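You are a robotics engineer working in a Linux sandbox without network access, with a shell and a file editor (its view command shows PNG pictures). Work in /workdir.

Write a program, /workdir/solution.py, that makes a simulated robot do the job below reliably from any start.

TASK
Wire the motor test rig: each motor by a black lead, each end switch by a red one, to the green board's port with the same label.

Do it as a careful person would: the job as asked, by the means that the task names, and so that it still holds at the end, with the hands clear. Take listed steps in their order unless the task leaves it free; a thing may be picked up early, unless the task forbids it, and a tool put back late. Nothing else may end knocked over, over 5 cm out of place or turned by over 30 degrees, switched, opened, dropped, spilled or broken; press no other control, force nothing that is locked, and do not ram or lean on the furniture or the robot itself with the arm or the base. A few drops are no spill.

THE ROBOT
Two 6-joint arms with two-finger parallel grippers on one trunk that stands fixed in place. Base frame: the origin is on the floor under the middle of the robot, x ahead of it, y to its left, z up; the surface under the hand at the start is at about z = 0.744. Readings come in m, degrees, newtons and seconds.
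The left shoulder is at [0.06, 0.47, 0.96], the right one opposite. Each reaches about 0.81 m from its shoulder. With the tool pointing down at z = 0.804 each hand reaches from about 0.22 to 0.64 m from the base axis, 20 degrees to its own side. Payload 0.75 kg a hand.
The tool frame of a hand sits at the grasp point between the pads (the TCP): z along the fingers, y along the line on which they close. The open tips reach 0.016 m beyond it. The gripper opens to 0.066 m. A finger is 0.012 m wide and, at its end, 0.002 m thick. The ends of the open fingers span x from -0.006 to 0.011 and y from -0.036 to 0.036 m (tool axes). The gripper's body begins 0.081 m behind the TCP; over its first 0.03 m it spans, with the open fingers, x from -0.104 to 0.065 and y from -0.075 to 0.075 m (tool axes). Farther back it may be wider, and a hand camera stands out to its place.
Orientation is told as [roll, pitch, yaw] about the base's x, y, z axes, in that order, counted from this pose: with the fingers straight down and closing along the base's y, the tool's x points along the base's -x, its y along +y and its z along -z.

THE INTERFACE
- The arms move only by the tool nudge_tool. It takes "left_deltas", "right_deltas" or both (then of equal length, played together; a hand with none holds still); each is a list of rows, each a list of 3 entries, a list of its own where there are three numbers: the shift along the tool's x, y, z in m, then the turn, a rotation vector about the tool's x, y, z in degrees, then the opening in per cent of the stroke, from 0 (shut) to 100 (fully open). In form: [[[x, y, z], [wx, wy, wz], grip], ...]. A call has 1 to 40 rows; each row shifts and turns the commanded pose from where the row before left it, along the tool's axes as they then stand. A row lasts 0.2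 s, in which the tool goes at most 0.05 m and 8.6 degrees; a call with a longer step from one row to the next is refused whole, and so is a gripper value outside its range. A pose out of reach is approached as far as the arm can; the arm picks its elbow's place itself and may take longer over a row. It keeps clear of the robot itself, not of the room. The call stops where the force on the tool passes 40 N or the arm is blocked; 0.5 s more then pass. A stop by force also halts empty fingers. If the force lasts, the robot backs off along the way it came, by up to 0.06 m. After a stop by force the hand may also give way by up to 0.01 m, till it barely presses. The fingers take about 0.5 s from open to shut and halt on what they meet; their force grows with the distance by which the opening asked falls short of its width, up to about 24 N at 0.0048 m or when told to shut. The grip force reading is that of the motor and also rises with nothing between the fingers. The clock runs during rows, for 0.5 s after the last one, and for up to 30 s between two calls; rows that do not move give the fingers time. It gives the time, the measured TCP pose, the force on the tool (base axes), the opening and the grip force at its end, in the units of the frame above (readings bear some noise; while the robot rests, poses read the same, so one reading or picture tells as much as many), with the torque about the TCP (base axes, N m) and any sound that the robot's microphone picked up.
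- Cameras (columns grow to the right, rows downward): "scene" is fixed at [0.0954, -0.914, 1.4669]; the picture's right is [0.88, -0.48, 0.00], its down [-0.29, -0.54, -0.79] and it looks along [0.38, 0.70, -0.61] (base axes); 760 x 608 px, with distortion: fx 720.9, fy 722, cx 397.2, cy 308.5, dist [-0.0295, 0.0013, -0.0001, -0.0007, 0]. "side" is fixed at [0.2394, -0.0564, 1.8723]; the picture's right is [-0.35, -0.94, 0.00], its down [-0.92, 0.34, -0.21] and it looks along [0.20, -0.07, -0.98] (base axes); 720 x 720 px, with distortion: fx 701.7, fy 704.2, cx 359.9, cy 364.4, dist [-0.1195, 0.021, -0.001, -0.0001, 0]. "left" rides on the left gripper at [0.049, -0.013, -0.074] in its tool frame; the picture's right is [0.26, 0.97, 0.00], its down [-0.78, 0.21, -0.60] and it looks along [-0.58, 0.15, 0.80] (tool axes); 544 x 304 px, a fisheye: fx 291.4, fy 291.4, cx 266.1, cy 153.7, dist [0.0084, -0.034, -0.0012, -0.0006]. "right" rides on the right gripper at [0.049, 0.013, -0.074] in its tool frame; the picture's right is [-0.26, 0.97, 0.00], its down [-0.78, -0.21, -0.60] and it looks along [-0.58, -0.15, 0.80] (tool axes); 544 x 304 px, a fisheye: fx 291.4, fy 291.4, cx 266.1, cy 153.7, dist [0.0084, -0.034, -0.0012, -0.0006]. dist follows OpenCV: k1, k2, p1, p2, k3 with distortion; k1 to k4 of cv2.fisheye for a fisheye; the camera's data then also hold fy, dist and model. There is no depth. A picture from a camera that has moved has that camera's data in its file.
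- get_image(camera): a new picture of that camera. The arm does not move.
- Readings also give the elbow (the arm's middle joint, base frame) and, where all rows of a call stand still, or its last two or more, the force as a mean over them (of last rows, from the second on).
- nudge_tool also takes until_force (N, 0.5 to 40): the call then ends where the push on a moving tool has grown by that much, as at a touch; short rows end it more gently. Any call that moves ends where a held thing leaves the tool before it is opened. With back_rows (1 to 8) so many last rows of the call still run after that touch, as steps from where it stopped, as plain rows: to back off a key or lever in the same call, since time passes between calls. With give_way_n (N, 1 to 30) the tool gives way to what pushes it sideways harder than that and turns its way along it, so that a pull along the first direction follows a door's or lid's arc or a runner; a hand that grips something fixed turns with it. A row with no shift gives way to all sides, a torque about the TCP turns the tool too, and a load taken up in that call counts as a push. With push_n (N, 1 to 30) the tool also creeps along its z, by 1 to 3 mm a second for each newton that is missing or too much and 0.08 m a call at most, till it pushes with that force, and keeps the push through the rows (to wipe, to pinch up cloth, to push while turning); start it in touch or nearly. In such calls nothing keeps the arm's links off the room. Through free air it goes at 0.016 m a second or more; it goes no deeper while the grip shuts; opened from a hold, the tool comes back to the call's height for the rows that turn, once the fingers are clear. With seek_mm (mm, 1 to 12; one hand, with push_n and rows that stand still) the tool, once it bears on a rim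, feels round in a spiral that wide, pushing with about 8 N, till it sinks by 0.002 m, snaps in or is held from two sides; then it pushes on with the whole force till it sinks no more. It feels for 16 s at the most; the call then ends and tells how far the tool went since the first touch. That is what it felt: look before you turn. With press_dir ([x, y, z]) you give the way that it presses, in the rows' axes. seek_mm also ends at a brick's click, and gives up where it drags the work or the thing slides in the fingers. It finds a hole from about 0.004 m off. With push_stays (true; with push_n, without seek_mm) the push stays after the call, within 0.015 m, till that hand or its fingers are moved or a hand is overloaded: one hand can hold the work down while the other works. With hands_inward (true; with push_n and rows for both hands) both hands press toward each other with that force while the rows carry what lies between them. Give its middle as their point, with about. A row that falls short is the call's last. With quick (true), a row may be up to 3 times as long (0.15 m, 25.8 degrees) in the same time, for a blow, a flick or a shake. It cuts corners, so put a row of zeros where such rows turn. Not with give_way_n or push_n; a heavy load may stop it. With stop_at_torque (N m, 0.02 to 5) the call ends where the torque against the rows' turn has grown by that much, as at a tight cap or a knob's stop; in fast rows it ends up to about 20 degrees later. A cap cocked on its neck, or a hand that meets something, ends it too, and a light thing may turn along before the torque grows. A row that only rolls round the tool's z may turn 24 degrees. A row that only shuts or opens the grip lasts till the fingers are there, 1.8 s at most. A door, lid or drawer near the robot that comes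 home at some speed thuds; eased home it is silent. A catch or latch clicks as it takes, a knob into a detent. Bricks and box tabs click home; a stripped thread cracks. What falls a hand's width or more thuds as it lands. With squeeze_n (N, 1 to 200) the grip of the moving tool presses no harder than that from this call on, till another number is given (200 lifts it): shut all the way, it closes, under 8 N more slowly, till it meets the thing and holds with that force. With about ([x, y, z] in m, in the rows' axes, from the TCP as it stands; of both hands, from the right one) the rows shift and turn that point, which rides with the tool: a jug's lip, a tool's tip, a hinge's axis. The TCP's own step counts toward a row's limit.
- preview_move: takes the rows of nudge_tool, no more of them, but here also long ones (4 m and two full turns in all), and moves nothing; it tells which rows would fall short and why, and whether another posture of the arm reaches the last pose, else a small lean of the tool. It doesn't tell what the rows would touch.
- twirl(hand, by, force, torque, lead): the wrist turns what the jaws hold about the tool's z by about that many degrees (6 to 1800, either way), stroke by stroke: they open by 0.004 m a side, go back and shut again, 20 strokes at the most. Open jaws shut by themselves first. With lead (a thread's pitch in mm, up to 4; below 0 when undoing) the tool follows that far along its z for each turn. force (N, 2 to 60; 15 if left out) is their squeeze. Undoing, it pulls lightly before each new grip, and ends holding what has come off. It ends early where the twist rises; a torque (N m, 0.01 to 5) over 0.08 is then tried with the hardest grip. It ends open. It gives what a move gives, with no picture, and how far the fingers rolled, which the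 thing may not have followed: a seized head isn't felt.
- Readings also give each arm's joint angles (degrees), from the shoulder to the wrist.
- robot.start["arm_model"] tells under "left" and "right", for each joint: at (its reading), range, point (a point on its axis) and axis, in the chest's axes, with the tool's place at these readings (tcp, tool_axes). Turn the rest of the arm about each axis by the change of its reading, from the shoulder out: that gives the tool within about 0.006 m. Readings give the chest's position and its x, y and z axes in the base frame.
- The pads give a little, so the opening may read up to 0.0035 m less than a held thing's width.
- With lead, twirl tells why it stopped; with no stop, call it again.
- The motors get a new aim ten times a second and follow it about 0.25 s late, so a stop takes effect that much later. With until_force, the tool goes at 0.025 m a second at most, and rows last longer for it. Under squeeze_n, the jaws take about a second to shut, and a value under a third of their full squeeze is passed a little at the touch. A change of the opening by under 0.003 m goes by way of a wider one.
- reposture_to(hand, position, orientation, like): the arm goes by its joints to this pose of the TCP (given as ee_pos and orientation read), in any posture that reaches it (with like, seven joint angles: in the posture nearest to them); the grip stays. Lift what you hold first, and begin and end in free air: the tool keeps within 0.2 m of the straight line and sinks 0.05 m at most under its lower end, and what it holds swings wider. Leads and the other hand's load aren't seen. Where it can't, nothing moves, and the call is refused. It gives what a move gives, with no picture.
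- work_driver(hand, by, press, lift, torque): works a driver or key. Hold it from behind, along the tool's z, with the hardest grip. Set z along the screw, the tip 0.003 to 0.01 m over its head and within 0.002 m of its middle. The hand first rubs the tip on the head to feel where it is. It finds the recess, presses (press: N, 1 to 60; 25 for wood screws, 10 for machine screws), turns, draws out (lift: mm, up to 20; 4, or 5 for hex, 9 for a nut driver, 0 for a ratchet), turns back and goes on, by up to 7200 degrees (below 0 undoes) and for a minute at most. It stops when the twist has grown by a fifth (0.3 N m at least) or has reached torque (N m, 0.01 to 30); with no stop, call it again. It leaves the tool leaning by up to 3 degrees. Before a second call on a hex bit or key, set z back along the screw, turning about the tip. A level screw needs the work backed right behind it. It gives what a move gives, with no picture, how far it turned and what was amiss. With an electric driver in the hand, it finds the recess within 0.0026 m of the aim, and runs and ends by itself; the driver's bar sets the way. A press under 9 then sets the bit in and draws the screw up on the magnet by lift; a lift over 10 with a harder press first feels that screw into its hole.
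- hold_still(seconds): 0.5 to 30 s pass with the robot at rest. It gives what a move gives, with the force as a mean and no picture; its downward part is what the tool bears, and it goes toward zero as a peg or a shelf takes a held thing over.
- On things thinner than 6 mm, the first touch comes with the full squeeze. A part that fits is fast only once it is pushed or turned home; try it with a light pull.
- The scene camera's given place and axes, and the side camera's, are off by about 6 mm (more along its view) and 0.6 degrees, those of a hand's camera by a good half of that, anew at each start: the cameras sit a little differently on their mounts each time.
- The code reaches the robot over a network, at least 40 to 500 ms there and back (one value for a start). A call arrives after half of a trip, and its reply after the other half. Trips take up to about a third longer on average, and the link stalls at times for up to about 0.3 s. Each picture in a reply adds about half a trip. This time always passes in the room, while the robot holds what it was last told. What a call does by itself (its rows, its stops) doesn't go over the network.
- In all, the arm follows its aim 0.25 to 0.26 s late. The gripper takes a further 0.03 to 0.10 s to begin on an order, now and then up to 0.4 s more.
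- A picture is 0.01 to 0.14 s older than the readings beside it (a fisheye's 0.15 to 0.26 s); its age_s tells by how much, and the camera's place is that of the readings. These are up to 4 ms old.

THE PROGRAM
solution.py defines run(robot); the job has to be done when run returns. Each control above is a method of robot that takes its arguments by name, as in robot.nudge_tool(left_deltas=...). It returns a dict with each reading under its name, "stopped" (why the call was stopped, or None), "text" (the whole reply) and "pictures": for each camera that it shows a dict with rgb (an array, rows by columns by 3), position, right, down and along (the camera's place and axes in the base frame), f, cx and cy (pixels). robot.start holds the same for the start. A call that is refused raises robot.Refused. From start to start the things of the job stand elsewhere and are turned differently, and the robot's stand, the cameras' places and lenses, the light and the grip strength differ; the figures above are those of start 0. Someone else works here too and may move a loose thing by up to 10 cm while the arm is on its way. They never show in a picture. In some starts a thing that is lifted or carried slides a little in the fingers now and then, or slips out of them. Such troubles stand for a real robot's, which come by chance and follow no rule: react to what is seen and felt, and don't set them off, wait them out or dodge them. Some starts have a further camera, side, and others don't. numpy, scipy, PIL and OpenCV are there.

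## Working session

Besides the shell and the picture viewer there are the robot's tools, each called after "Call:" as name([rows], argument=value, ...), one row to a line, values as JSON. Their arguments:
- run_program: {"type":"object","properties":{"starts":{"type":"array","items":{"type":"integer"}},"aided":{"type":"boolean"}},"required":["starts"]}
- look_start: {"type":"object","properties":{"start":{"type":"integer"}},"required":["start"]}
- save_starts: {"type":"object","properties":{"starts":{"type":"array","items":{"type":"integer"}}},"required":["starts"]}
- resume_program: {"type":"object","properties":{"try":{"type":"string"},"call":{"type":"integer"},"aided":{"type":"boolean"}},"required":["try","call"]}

Start 0 reads:
t: 0.0
left_ee_pos: [0.3502, 0.0417, 0.992]
left_orientation: [1.2, 0.8, -0.3]
left_wrist_force: [0.4, -0.2, -0.5]
left_moment: [-0.04, -0.01, 0.02]
left_opening: 0.0663
left_grip_force: 0.1
left_joint angles: [55.9, 35.7, 0.0, 50.0, 0.1, 95.8, 55.5]
left_elbow: [0.1839, 0.2852, 1.1685]
right_ee_pos: [0.2976, -0.192, 1.0905]
right_orientation: [-0.8, 0.6, 0.1]
right_wrist_force: [0.6, 0.5, 1.2]
right_moment: [0.01, 0.02, -0.01]
right_opening: 0.066
right_grip_force: 0.1
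right_joint angles: [49.5, 2.2, 0.0, 81.5, 0.0, 97.3, 49.4]
right_elbow: [0.1066, -0.4155, 1.2556]
chest position: [-0.0, -0.0, 0.9599]
chest axes: [[1.0, 0.0, 0.0], [0.0, 1.0, 0.0], [0.0, 0.0, 1.0]]
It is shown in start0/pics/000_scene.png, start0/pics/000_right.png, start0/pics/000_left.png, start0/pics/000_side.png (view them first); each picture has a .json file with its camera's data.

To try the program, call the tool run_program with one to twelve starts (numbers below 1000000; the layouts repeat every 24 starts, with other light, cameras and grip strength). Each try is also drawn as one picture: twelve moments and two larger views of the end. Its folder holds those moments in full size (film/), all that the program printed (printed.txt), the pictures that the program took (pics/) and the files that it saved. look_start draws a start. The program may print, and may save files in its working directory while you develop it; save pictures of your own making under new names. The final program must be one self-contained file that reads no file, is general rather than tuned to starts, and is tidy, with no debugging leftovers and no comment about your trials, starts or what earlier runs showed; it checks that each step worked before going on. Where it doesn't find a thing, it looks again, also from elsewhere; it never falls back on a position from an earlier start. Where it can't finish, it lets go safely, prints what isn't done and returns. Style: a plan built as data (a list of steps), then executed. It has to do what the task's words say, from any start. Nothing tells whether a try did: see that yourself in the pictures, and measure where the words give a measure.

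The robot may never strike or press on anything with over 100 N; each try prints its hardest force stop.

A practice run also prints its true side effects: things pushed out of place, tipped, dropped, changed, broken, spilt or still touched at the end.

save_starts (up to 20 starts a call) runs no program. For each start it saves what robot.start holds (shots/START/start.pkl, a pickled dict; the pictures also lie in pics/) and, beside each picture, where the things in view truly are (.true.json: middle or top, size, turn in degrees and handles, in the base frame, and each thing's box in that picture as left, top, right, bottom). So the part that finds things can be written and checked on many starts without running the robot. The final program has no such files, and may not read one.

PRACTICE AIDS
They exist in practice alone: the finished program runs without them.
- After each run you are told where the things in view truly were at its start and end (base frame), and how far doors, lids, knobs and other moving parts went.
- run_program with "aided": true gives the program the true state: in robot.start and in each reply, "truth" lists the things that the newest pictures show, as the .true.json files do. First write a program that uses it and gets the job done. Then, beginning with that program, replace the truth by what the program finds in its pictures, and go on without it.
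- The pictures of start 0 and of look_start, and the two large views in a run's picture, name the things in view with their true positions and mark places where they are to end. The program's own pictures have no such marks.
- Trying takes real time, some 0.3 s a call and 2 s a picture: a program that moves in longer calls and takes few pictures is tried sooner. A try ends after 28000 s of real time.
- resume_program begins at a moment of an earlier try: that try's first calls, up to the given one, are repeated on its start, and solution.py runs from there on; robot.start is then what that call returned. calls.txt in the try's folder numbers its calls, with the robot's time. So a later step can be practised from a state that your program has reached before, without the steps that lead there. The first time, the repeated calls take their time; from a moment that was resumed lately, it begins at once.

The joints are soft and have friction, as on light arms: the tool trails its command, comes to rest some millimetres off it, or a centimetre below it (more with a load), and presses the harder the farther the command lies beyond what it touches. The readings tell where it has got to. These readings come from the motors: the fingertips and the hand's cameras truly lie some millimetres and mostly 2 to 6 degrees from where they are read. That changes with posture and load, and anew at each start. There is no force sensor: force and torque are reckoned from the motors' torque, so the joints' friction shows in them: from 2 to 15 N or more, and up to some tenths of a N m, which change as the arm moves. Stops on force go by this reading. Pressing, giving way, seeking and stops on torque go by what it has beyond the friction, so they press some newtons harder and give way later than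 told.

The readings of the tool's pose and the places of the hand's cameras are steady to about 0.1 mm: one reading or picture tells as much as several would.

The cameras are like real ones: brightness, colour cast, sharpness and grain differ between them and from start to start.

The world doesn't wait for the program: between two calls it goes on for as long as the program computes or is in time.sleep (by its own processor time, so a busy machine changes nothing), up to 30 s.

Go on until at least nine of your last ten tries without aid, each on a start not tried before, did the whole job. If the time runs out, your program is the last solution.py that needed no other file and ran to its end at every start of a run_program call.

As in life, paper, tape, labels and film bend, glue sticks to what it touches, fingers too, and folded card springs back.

```bash
cd /workdir; ls -laR . | head -50; cat start0/pics/*.json; nproc; python3 -V; python3 -c "import cv2, scipy, numpy; print(cv2.__version__, scipy.__version__, numpy.__version__)"; pip list 2>/dev/null
```

```text
.:
total 16
drwxr-xr-x  4 agent agent 4096 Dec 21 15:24 .
drwxr-xr-x 22 root  root  4096 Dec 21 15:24 ..
drwxr-xr-x  2 agent agent 4096 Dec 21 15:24 pics
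drwxr-xr-x  3 agent agent 4096 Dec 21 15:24 start0

./pics:
total 8
drwxr-xr-x 2 agent agent 4096 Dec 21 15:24 .
drwxr-xr-x 4 agent agent 4096 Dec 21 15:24 ..

./start0:
total 12
drwxr-xr-x 3 agent agent 4096 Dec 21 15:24 .
drwxr-xr-x 4 agent agent 4096 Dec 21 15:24 ..
drwxr-xr-x 2 agent agent 4096 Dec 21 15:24 pics

./start0/pics:
total 1636
drwxr-xr-x 2 agent agent   4096 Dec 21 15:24 .
drwxr-xr-x 3 agent agent   4096 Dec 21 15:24 ..
-rw-r--r-- 1 agent agent    273 Jan  1  1970 000_left.json
-rw-r--r-- 1 agent agent 220016 Jan  1  1970 000_left.png
-rw-r--r-- 1 agent agent    276 Jan  1  1970 000_right.json
-rw-r--r-- 1 agent agent 241085 Jan  1  1970 000_right.png
-rw-r--r-- 1 agent agent    276 Jan  1  1970 000_scene.json
-rw-r--r-- 1 agent agent 582535 Jan  1  1970 000_scene.png
-rw-r--r-- 1 agent agent    278 Jan  1  1970 000_side.json
-rw-r--r-- 1 agent agent 599537 Jan  1  1970 000_side.png
{"position": [0.3022, 0.028, 1.067], "right": [-0.2492, 0.9681, 0.0235], "down": [0.7853, 0.1878, 0.5899], "along": [0.5667, 0.1655, -0.8071], "f": 291.4, "cx": 266.1, "cy": 153.7, "fy": 291.4, "dist": [0.0084, -0.034, -0.0012, -0.0006], "model": "fisheye", "age_s": 0.185}{"position": [0.2503, -0.179, 1.1648], "right": [0.2553, 0.9668, -0.0158], "down": [0.7816, -0.1967, 0.5919], "along": [0.5691, -0.1635, -0.8058], "f": 291.4, "cx": 266.1, "cy": 153.7, "fy": 291.4, "dist": [0.0084, -0.034, -0.0012, -0.0006], "model": "fisheye", "age_s": 0.23}{"position": [0.0954, -0.914, 1.4669], "right": [0.8793, -0.4763, 0.0], "down": [-0.2915, -0.538, -0.791], "along": [0.3768, 0.6955, -0.6119], "f": 720.9, "cx": 397.2, "cy": 308.5, "fy": 722.0, "dist": [-0.0295, 0.0013, -0.0001, -0.0007, 0], "model": "radial", "age_s": 0.091}{"position": [0.2394, -0.0564, 1.8723], "right": [-0.3502, -0.9367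, 0.0], "down": [-0.9156, 0.3424, -0.2108], "along": [0.1974, -0.0738, -0.9775], "f": 701.7, "cx": 359.9, "cy": 364.4, "fy": 704.2, "dist": [-0.1195, 0.021, -0.001, -0.0001, 0], "model": "radial", "age_s": 0.075}2
Python 3.13.15
4.12.0 1.16.1 2.3.5
```

View /workdir/start0/pics/000_scene.png

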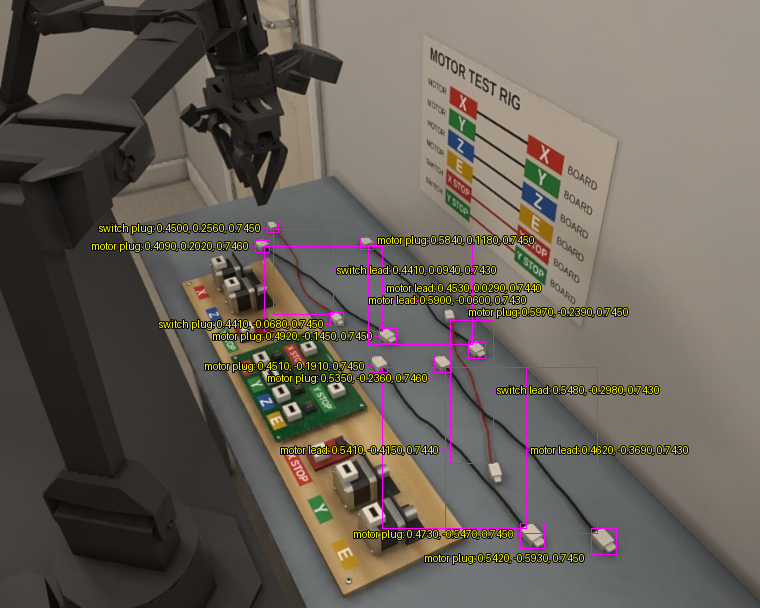

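View /workdir/start0/pics/000_side.png

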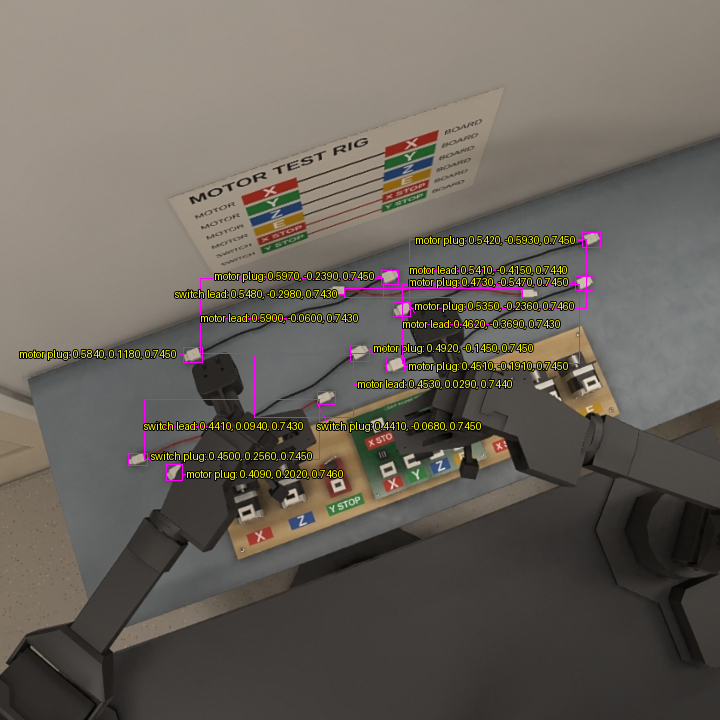

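View /workdir/start0/pics/000_left.png

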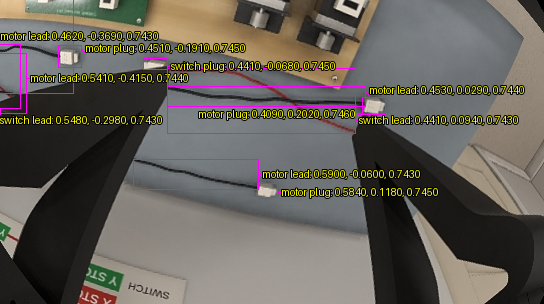

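View /workdir/start0/pics/000_right.png

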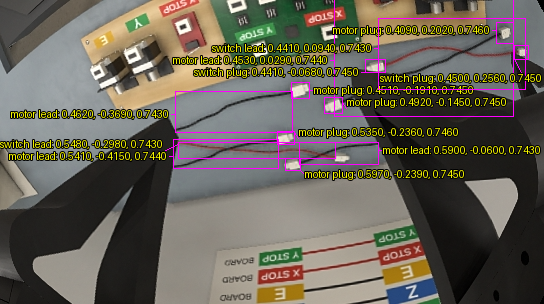

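Call:
save_starts(starts=[0,1,2,3,4,5,6,7,8,9,10,11])

```text
shots/0: start.pkl, pics/000_scene.true.json, pics/000_right.true.json, pics/000_left.true.json, pics/000_side.true.json
shots/1: start.pkl, pics/000_scene.true.json, pics/000_right.true.json, pics/000_left.true.json, pics/000_side.true.json
shots/2: start.pkl, pics/000_scene.true.json, pics/000_right.true.json, pics/000_left.true.json, pics/000_side.true.json
shots/3: start.pkl, pics/000_scene.true.json, pics/000_right.true.json, pics/000_left.true.json, pics/000_side.true.json
shots/4: start.pkl, pics/000_scene.true.json, pics/000_right.true.json, pics/000_left.true.json, pics/000_side.true.json
shots/5: start.pkl, pics/000_scene.true.json, pics/000_right.true.json, pics/000_left.true.json, pics/000_side.true.json
shots/6: start.pkl, pics/000_scene.true.json, pics/000_right.true.json, pics/000_left.true.json, pics/000_side.true.json
shots/7: start.pkl, pics/000_scene.true.json, pics/000_right.true.json, pics/000_left.true.json, pics/000_side.true.json
shots/8: start.pkl, pics/000_scene.true.json, pics/000_right.true.json, pics/000_left.true.json, pics/000_side.true.json
shots/9: start.pkl, pics/000_scene.true.json, pics/000_right.true.json, pics/000_left.true.json, pics/000_side.true.json
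shots/10: start.pkl, pics/000_scene.true.json, pics/000_right.true.json, pics/000_left.true.json, pics/000_side.true.json
shots/11: start.pkl, pics/000_scene.true.json, pics/000_right.true.json, pics/000_left.true.json, pics/000_side.true.json
```

Call:
save_starts(starts=[12,13,14,15,16,17,18,19,20,21,22,23])

```text
shots/12: start.pkl, pics/000_scene.true.json, pics/000_right.true.json, pics/000_left.true.json, pics/000_side.true.json
shots/13: start.pkl, pics/000_scene.true.json, pics/000_right.true.json, pics/000_left.true.json, pics/000_side.true.json
shots/14: start.pkl, pics/000_scene.true.json, pics/000_right.true.json, pics/000_left.true.json, pics/000_side.true.json
shots/15: start.pkl, pics/000_scene.true.json, pics/000_right.true.json, pics/000_left.true.json, pics/000_side.true.json
shots/16: start.pkl, pics/000_scene.true.json, pics/000_right.true.json, pics/000_left.true.json, pics/000_side.true.json
shots/17: start.pkl, pics/000_scene.true.json, pics/000_right.true.json, pics/000_left.true.json, pics/000_side.true.json
shots/18: start.pkl, pics/000_scene.true.json, pics/000_right.true.json, pics/000_left.true.json, pics/000_side.true.json
shots/19: start.pkl, pics/000_scene.true.json, pics/000_right.true.json, pics/000_left.true.json, pics/000_side.true.json
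shots/20: start.pkl, pics/000_scene.true.json, pics/000_right.true.json, pics/000_left.true.json, pics/000_side.true.json
shots/21: start.pkl, pics/000_scene.true.json, pics/000_right.true.json, pics/000_left.true.json, pics/000_side.true.json
shots/22: start.pkl, pics/000_scene.true.json, pics/000_right.true.json, pics/000_left.true.json, pics/000_side.true.json
shots/23: start.pkl, pics/000_scene.true.json, pics/000_right.true.json, pics/000_left.true.json, pics/000_side.true.json
```

```bash
cd /workdir; ls -R shots/0; cat shots/0/pics/000_scene.true.json; echo; python3 -c "
import pickle
d=pickle.load(open('shots/0/start.pkl','rb'))
for k,v in d.items():
    if k=='pictures':
        for c,p in v.items(): print(c,{a:(b.shape if a=='rgb' else b) for a,b in p.items()})
    else: print(k,repr(v))
"
```

```text
shots/0:
pics
start.pkl

shots/0/pics:
000_left.json
000_left.png
000_left.true.json
000_right.json
000_right.png
000_right.true.json
000_scene.json
000_scene.png
000_scene.true.json
000_side.json
000_side.png
000_side.true.json
{"time_s": 0.0, "things": [{"name": "motor lead", "centre": [0.453, 0.029, 0.744], "corners": [[0.412, 0.19, 0.746], [0.49, -0.133, 0.745], [0.49, -0.133, 0.745], [0.412, 0.19, 0.746]], "top_z": 0.746, "box": [264, 246, 382, 331]}, {"name": "motor plug", "centre": [0.409, 0.202, 0.746], "size": [0.017, 0.011, 0.027], "yaw": 13.0, "tilt": 90, "foot_top_z": [0.74, 0.751], "box": [255, 240, 269, 252]}, {"name": "motor plug", "centre": [0.492, -0.145, 0.745], "size": [0.017, 0.011, 0.027], "yaw": 10.0, "tilt": 90, "foot_top_z": [0.74, 0.751], "box": [379, 328, 396, 343]}, {"name": "motor lead", "centre": [0.462, -0.369, 0.743], "corners": [[0.452, -0.204, 0.745], [0.472, -0.534, 0.745], [0.472, -0.534, 0.745], [0.452, -0.204, 0.745]], "top_z":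 0.746, "box": [382, 367, 526, 528]}, {"name": "motor plug", "centre": [0.451, -0.191, 0.745], "size": [0.017, 0.011, 0.027], "yaw": 3.0, "tilt": 90, "foot_top_z": [0.74, 0.751], "box": [371, 355, 387, 372]}, {"name": "motor plug", "centre": [0.473, -0.547, 0.745], "size": [0.017, 0.011, 0.027], "yaw": 3.0, "tilt": 90, "foot_top_z": [0.74, 0.751], "box": [520, 523, 544, 548]}, {"name": "motor lead", "centre": [0.59, -0.06, 0.743], "corners": [[0.584, 0.105, 0.745], [0.597, -0.226, 0.745], [0.597, -0.226, 0.745], [0.584, 0.105, 0.745]], "top_z": 0.746, "box": [368, 245, 472, 344]}, {"name": "motor plug", "centre": [0.584, 0.118, 0.745], "size": [0.017, 0.011, 0.027], "yaw": 2.0, "tilt": 90, "foot_top_z": [0.74, 0.751], "box": [360, 237, 373, 249]}, {"name": "motor plug", "centre": [0.597, -0.239, 0.745], "size": [0.017, 0.011, 0.027], "yaw": 2.0, "tilt": 90, "foot_top_z": [0.74, 0.751], "box": [468, 342, 485, 358]}, {"name": "motor lead", "centre": [0.541, -0.415, 0.744], "corners": [[0.536, -0.249, 0.745], [0.541, -0.58, 0.745], [0.541, -0.58, 0.745], [0.536, -0.249, 0.745]], "top_z": 0.746, "box": [445, 367, 597, 533]}, {"name": "motor plug", "centre": [0.535, -0.236, 0.746], "size": [0.017, 0.011, 0.027], "yaw": 2.0, "tilt": 90, "foot_top_z": [0.74, 0.751], "box": [434, 355, 451, 372]}, {"name": "motor plug", "centre": [0.542, -0.593, 0.745], "size": [0.017, 0.011, 0.027], "yaw": 1.0, "tilt": 90, "foot_top_z": [0.74, 0.751], "box": [591, 528, 616, 554]}, {"name": "switch lead", "centre": [0.441, 0.094, 0.743], "corners": [[0.44, -0.055, 0.745], [0.44, -0.055, 0.745], [0.45, 0.243, 0.745], [0.45, 0.243, 0.745]], "top_z": 0.746, "box": [273, 229, 333, 314]}, {"name": "switch plug", "centre": [0.45, 0.256, 0.745], "size": [0.013, 0.011, 0.027], "yaw": -1.0, "tilt": 90, "foot_top_z":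 [0.74, 0.751], "box": [267, 221, 278, 232]}, {"name": "switch plug", "centre": [0.441, -0.068, 0.745], "size": [0.013, 0.011, 0.027], "yaw": 3.0, "tilt": 90, "foot_top_z": [0.74, 0.751], "box": [330, 312, 343, 325]}, {"name": "switch lead", "centre": [0.548, -0.298, 0.743], "corners": [[0.491, -0.437, 0.745], [0.491, -0.437, 0.745], [0.6, -0.157, 0.746], [0.6, -0.157, 0.746]], "top_z": 0.747, "box": [450, 320, 493, 463]}]}
stopped None
text 't: 0.0\nleft_ee_pos: [0.3502, 0.0417, 0.992]\nleft_orientation: [1.2, 0.8, -0.3]\nleft_wrist_force: [0.4, -0.2, -0.5]\nleft_moment: [-0.04, -0.01, 0.02]\nleft_opening: 0.0663\nleft_grip_force: 0.1\nleft_joint angles: [55.9, 35.7, 0.0, 50.0, 0.1, 95.8, 55.5]\nleft_elbow: [0.1839, 0.2852, 1.1685]\nright_ee_pos: [0.2976, -0.192, 1.0905]\nright_orientation: [-0.8, 0.6, 0.1]\nright_wrist_force: [0.6, 0.5, 1.2]\nright_moment: [0.01, 0.02, -0.01]\nright_opening: 0.066\nright_grip_force: 0.1\nright_joint angles: [49.5, 2.2, 0.0, 81.5, 0.0, 97.3, 49.4]\nright_elbow: [0.1066, -0.4155, 1.2556]\nchest position: [-0.0, -0.0, 0.9599]\nchest axes: [[1.0, 0.0, 0.0], [0.0, 1.0, 0.0], [0.0, 0.0, 1.0]]'
t 0.0
left_ee_pos [0.3502, 0.0417, 0.992]
left_orientation [1.2, 0.8, -0.3]
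left_wrist_force [0.4, -0.2, -0.5]
left_moment [-0.04, -0.01, 0.02]
left_opening 0.0663
left_grip_force 0.1
left_joint angles [55.9, 35.7, 0.0, 50.0, 0.1, 95.8, 55.5]
left_elbow [0.1839, 0.2852, 1.1685]
right_ee_pos [0.2976, -0.192, 1.0905]
right_orientation [-0.8, 0.6, 0.1]
right_wrist_force [0.6, 0.5, 1.2]
right_moment [0.01, 0.02, -0.01]
right_opening 0.066
right_grip_force 0.1
right_joint angles [49.5, 2.2, 0.0, 81.5, 0.0, 97.3, 49.4]
right_elbow [0.1066, -0.4155, 1.2556]
chest position [-0.0, -0.0, 0.9599]
chest axes [[1.0, 0.0, 0.0], [0.0, 1.0, 0.0], [0.0, 0.0, 1.0]]
scene {'position': array([ 0.0954, -0.914 ,  1.4669]), 'right': array([ 0.8793, -0.4763,  0.    ]), 'down': array([-0.2915, -0.538 , -0.791 ]), 'along': array([ 0.3768,  0.6955, -0.6119]), 'f': 720.9, 'cx': 397.2, 'cy': 308.5, 'fy': 722.0, 'dist': array([-0.0295,  0.0013, -0.0001, -0.0007,  0.    ]), 'model': 'radial', 'age_s': 0.091, 'rgb': (608, 760, 3)}
right {'position': array([ 0.2503, -0.179 ,  1.1648]), 'right': array([ 0.2553,  0.9668, -0.0158]), 'down': array([ 0.7816, -0.1967,  0.5919]), 'along': array([ 0.5691, -0.1635, -0.8058]), 'f': 291.4, 'cx': 266.1, 'cy': 153.7, 'fy': 291.4, 'dist': array([ 0.0084, -0.034 , -0.0012, -0.0006]), 'model': 'fisheye', 'age_s': 0.23, 'rgb': (304, 544, 3)}
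left {'position': array([0.3022, 0.028 , 1.067 ]), 'right': array([-0.2492,  0.9681,  0.0235]), 'down': array([0.7853, 0.1878, 0.5899]), 'along': array([ 0.5667,  0.1655, -0.8071]), 'f': 291.4, 'cx': 266.1, 'cy': 153.7, 'fy': 291.4, 'dist': array([ 0.0084, -0.034 , -0.0012, -0.0006]), 'model': 'fisheye', 'age_s': 0.185, 'rgb': (304, 544, 3)}
side {'position': array([ 0.2394, -0.0564,  1.8723]), 'right': array([-0.3502, -0.9367,  0.    ]), 'down': array([-0.9156,  0.3424, -0.2108]), 'along': array([ 0.1974, -0.0738, -0.9775]), 'f': 701.7, 'cx': 359.9, 'cy': 364.4, 'fy': 704.2, 'dist': array([-1.195e-01,  2.100e-02, -1.000e-03, -1.000e-04,  0.000e+00]), 'model': 'radial', 'age_s': 0.075, 'rgb': (720, 720, 3)}
arm_model {'left': {'at': [55.86, 35.69, 0.0, 49.96, 0.07, 95.8, 55.48], 'range': [[-175.0, 175.0], [-104.0, 70.0], [0.0, 0.0], [2.0, 178.0], [-175.0, 175.0], [-105.0, 126.0], [-175.0, 175.0]], 'point': [[0.06, 0.47, -0.048], [0.06, 0.47, 0.0], [0.06, 0.47, 0.0], [0.1854, 0.2851, 0.2089], [0.2973, 0.1201, 0.2241], [0.3533, 0.0375, 0.2317], [0.3517, 0.0396, 0.127]], 'axis': [[0.0, 0.0, -1.0], [0.8277, 0.5612, 0.0], [0.0, 0.0, 0.0], [0.8277, 0.5612, 0.0], [-0.5596, 0.8253, -0.0759], [0.8277, 0.5612, -0.0012], [0.0152, -0.0203, 0.9997]], 'slides': [False, False, False, False, False, False, False], 'tcp': [0.3503, 0.0416, 0.032], 'tool_axes': [[-0.9999, 0.0057, 0.0145], [0.006, 0.9998, 0.0202], [-0.0144, 0.0203, -0.9997]]}, 'right': {'at': [49.53, 2.22, 0.0, 81.47, -0.04, 97.33, 49.38], 'range': [[-175.0, 175.0], [-104.0, 70.0], [0.0, 0.0], [2.0, 178.0], [-175.0, 175.0], [-105.0, 126.0], [-175.0, 175.0]], 'point': [[0.06, -0.47, -0.048], [0.06, -0.47, 0.0], [0.06, -0.47, 0.0], [0.1062, -0.4159, 0.2975], [0.2352, -0.2647, 0.3194], [0.2997, -0.1891, 0.3304], [0.2986, -0.1905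, 0.2257]], 'axis': [[0.0, 0.0, 1.0], [-0.7607, 0.6491, 0.0], [0.0, 0.0, 0.0], [-0.7607, 0.6491, 0.0], [0.6452, 0.7561, 0.1098], [-0.7607, 0.6492, -0.0007], [-0.011, -0.0141, -0.9998]], 'slides': [False, False, False, False, False, False, False], 'tcp': [0.2976, -0.1919, 0.1307], 'tool_axes': [[-0.9999, -0.0015, 0.0103], [-0.0017, 0.9999, -0.0141], [-0.0103, -0.0141, -0.9998]]}}
```

```bash
cd /workdir; mkdir -p v; cat > lib.py <<'E'
import pickle, json, numpy as np, cv2
def load(s): return pickle.load(open(f'/workdir/shots/{s}/start.pkl','rb'))
def save(n,rgb): cv2.imwrite(f'/workdir/v/{n}.png',rgb[...,::-1])
E
python3 -c "
from lib import *
for s in range(24):
    d=load(s); print(s,list(d['pictures']),d['left_ee_pos'],d['right_ee_pos'],d['chest position'], d['pictures']['scene']['position'], d['pictures']['scene']['rgb'].shape, d['pictures']['left']['rgb'].shape,d['pictures']['left']['f'],d['pictures'].get('side',{}).get('position'))
d=load(0)
im=d['pictures']['scene']['rgb'][200:608,160:640]
save('a',cv2.resize(im,None,fx=3,fy=3,interpolation=cv2.INTER_CUBIC))
ims=[cv2.resize(load(s)['pictures']['scene']['rgb'],(500,400)) for s in range(12)]
save('b',np.vstack([np.hstack(ims[i*4:i*4+4]) for i in range(3)]))
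"
```

```text
0 ['scene', 'right', 'left', 'side'] [0.3502, 0.0417, 0.992] [0.2976, -0.192, 1.0905] [-0.0, -0.0, 0.9599] [ 0.0954 -0.914   1.4669] (608, 760, 3) (304, 544, 3) 291.4 [ 0.2394 -0.0564  1.8723]
1 ['scene', 'right', 'left', 'side'] [0.3521, 0.0192, 1.0045] [0.3271, -0.2611, 1.0828] [-0.0002, -0.0, 0.9599] [ 0.2286 -0.9119  1.6206] (608, 760, 3) (304, 544, 3) 291.4 [ 0.4671 -0.1832  1.8982]
2 ['scene', 'right', 'left', 'side'] [0.3406, 0.0929, 1.001] [0.3147, -0.161, 1.0741] [0.0001, 0.0002, 0.96] [ 0.4615 -0.6371  2.1395] (608, 760, 3) (304, 544, 3) 291.4 [-0.1392 -0.0415  2.1397]
3 ['scene', 'right', 'left', 'side'] [0.2589, 0.131, 1.1001] [0.335, -0.1102, 1.0007] [-0.0, 0.0, 0.96] [ 0.048  -0.9242  1.0961] (608, 760, 3) (304, 544, 3) 291.4 [0.4237 0.2774 2.1546]
4 ['scene', 'right', 'left', 'side'] [0.4437, 0.3374, 1.0362] [0.3397, -0.0926, 1.0197] [0.0, -0.0002, 0.9598] [0.0615 0.9601 1.1407] (608, 760, 3) (304, 544, 3) 291.4 [0.2103 0.2028 1.8986]
5 ['scene', 'right', 'left', 'side'] [0.2843, 0.053, 1.0514] [0.3533, -0.305, 1.0189] [0.0001, 0.0001, 0.96] [ 0.2045 -1.0847  1.1351] (608, 760, 3) (304, 544, 3) 291.4 [ 0.3087 -0.1508  1.8684]
6 ['scene', 'right', 'left', 'side'] [0.3495, 0.0456, 0.9713] [0.3282, -0.3092, 1.0809] [0.0001, -0.0001, 0.96] [-0.0265 -0.9322  1.4355] (608, 760, 3) (304, 544, 3) 291.4 [ 0.2212 -0.0547  1.8879]
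7 ['scene', 'right', 'left', 'side'] [0.3915, 0.1438, 0.9725] [0.3187, -0.1532, 1.0627] [0.0001, -0.0001, 0.9599] [ 0.0263 -0.9029  1.1604] (608, 760, 3) (304, 544, 3) 291.4 [-0.294   0.575   1.1608]
8 ['scene', 'right', 'left', 'side'] [0.3372, 0.2486, 1.0995] [0.3448, -0.0704, 1.0074] [-0.0, -0.0, 0.9602] [0.173  0.8427 1.1845] (608, 760, 3) (304, 544, 3) 291.4 [-0.1343 -0.0045  2.0908]
9 ['scene', 'right', 'left', 'side'] [0.2859, 0.0451, 1.0469] [0.3027, -0.1834, 1.0769] [0.0001, 0.0002, 0.9599] [ 0.0091 -0.9784  1.3039] (608, 760, 3) (304, 544, 3) 291.4 [ 0.4153 -0.4834  1.8419]
10 ['scene', 'right', 'left', 'side'] [0.2854, 0.0478, 1.0576] [0.3542, -0.281, 1.0638] [0.0001, 0.0, 0.9599] [ 0.4656 -0.2298  2.2431] (608, 760, 3) (304, 544, 3) 291.4 [-0.0786  0.0393  2.1647]
11 ['scene', 'right', 'left', 'side'] [0.351, 0.2282, 1.0695] [0.2836, -0.05, 1.0637] [-0.0, 0.0002, 0.96] [0.1129 0.7837 1.4553] (608, 760, 3) (304, 544, 3) 291.4 [0.1138 0.048  2.2197]
12 ['scene', 'right', 'left', 'side'] [0.3488, 0.054, 1.0178] [0.3826, -0.307, 1.0628] [0.0001, -0.0001, 0.9599] [-0.0931 -0.8713  1.3976] (608, 760, 3) (304, 544, 3) 291.4 [ 0.1092 -0.0887  2.1813]
13 ['scene', 'right', 'left', 'side'] [0.3455, 0.0741, 1.0388] [0.4245, -0.2644, 1.0172] [-0.0001, -0.0001, 0.96] [ 0.1201 -0.4934  1.8228] (608, 760, 3) (304, 544, 3) 291.4 [-0.0621  0.1436  2.1432]
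14 ['scene', 'right', 'left', 'side'] [0.3221, 0.1464, 1.0478] [0.3704, -0.1919, 1.0026] [-0.0001, -0.0001, 0.96] [0.1563 0.8141 1.1713] (608, 760, 3) (304, 544, 3) 291.4 [0.0837 0.0097 2.2047]
15 ['scene', 'right', 'left', 'side'] [0.3606, 0.2123, 1.0279] [0.3392, -0.0967, 1.0416] [-0.0, 0.0, 0.9599] [ 0.1633 -0.9266  1.105 ] (608, 760, 3) (304, 544, 3) 291.4 [ 0.238  -0.113   1.8972]
16 ['scene', 'right', 'left', 'side'] [0.3523, 0.0155, 0.9712] [0.3733, -0.4111, 1.094] [-0.0001, 0.0, 0.9601] [-0.0928 -1.0299  1.2186] (608, 760, 3) (304, 544, 3) 291.4 [ 0.2169 -0.204   1.8599]
17 ['scene', 'right', 'left', 'side'] [0.2827, 0.0593, 1.0626] [0.3665, -0.276, 1.0383] [-0.0002, -0.0, 0.96] [0.1173 0.6832 1.0786] (608, 760, 3) (304, 544, 3) 291.4 [-0.092  -0.3675  2.1709]
18 ['scene', 'right', 'left', 'side'] [0.3396, 0.0958, 0.9723] [0.4317, -0.3524, 1.0515] [0.0, -0.0001, 0.9599] [ 0.0771 -1.0128  1.2216] (608, 760, 3) (304, 544, 3) 291.4 [ 0.1579 -0.1155  1.8605]
19 ['scene', 'right', 'left', 'side'] [0.3372, 0.1075, 0.9952] [0.3188, -0.1526, 1.0568] [-0.0, -0.0002, 0.96] [ 0.0245 -0.8807  1.4258] (608, 760, 3) (304, 544, 3) 291.4 [ 0.0838 -0.0325  2.2097]
20 ['scene', 'right', 'left', 'side'] [0.3466, 0.2337, 1.0647] [0.2841, -0.0455, 1.0482] [-0.0001, -0.0001, 0.9599] [ 0.1027 -0.881   1.1035] (608, 760, 3) (304, 544, 3) 291.4 [0.3455 0.1281 1.9105]
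21 ['scene', 'right', 'left', 'side'] [0.3525, 0.0123, 0.9707] [0.3444, -0.2373, 1.0886] [0.0001, 0.0001, 0.96] [ 0.2102 -0.8786  1.6047] (608, 760, 3) (304, 544, 3) 291.4 [0.2105 0.1159 1.8224]
22 ['scene', 'right', 'left', 'side'] [0.3469, 0.0624, 0.9714] [0.3497, -0.2283, 1.0182] [-0.0, -0.0001, 0.9599] [ 0.0762 -1.0226  1.1695] (608, 760, 3) (304, 544, 3) 291.4 [ 0.291  -0.1119  1.9051]
23 ['scene', 'right', 'left', 'side'] [0.3954, 0.2582, 1.0445] [0.3364, -0.1058, 1.0337] [0.0001, 0.0001, 0.96] [ 0.159  -0.884   1.1172] (608, 760, 3) (304, 544, 3) 291.4 [ 0.1447 -0.1112  1.8359]
```

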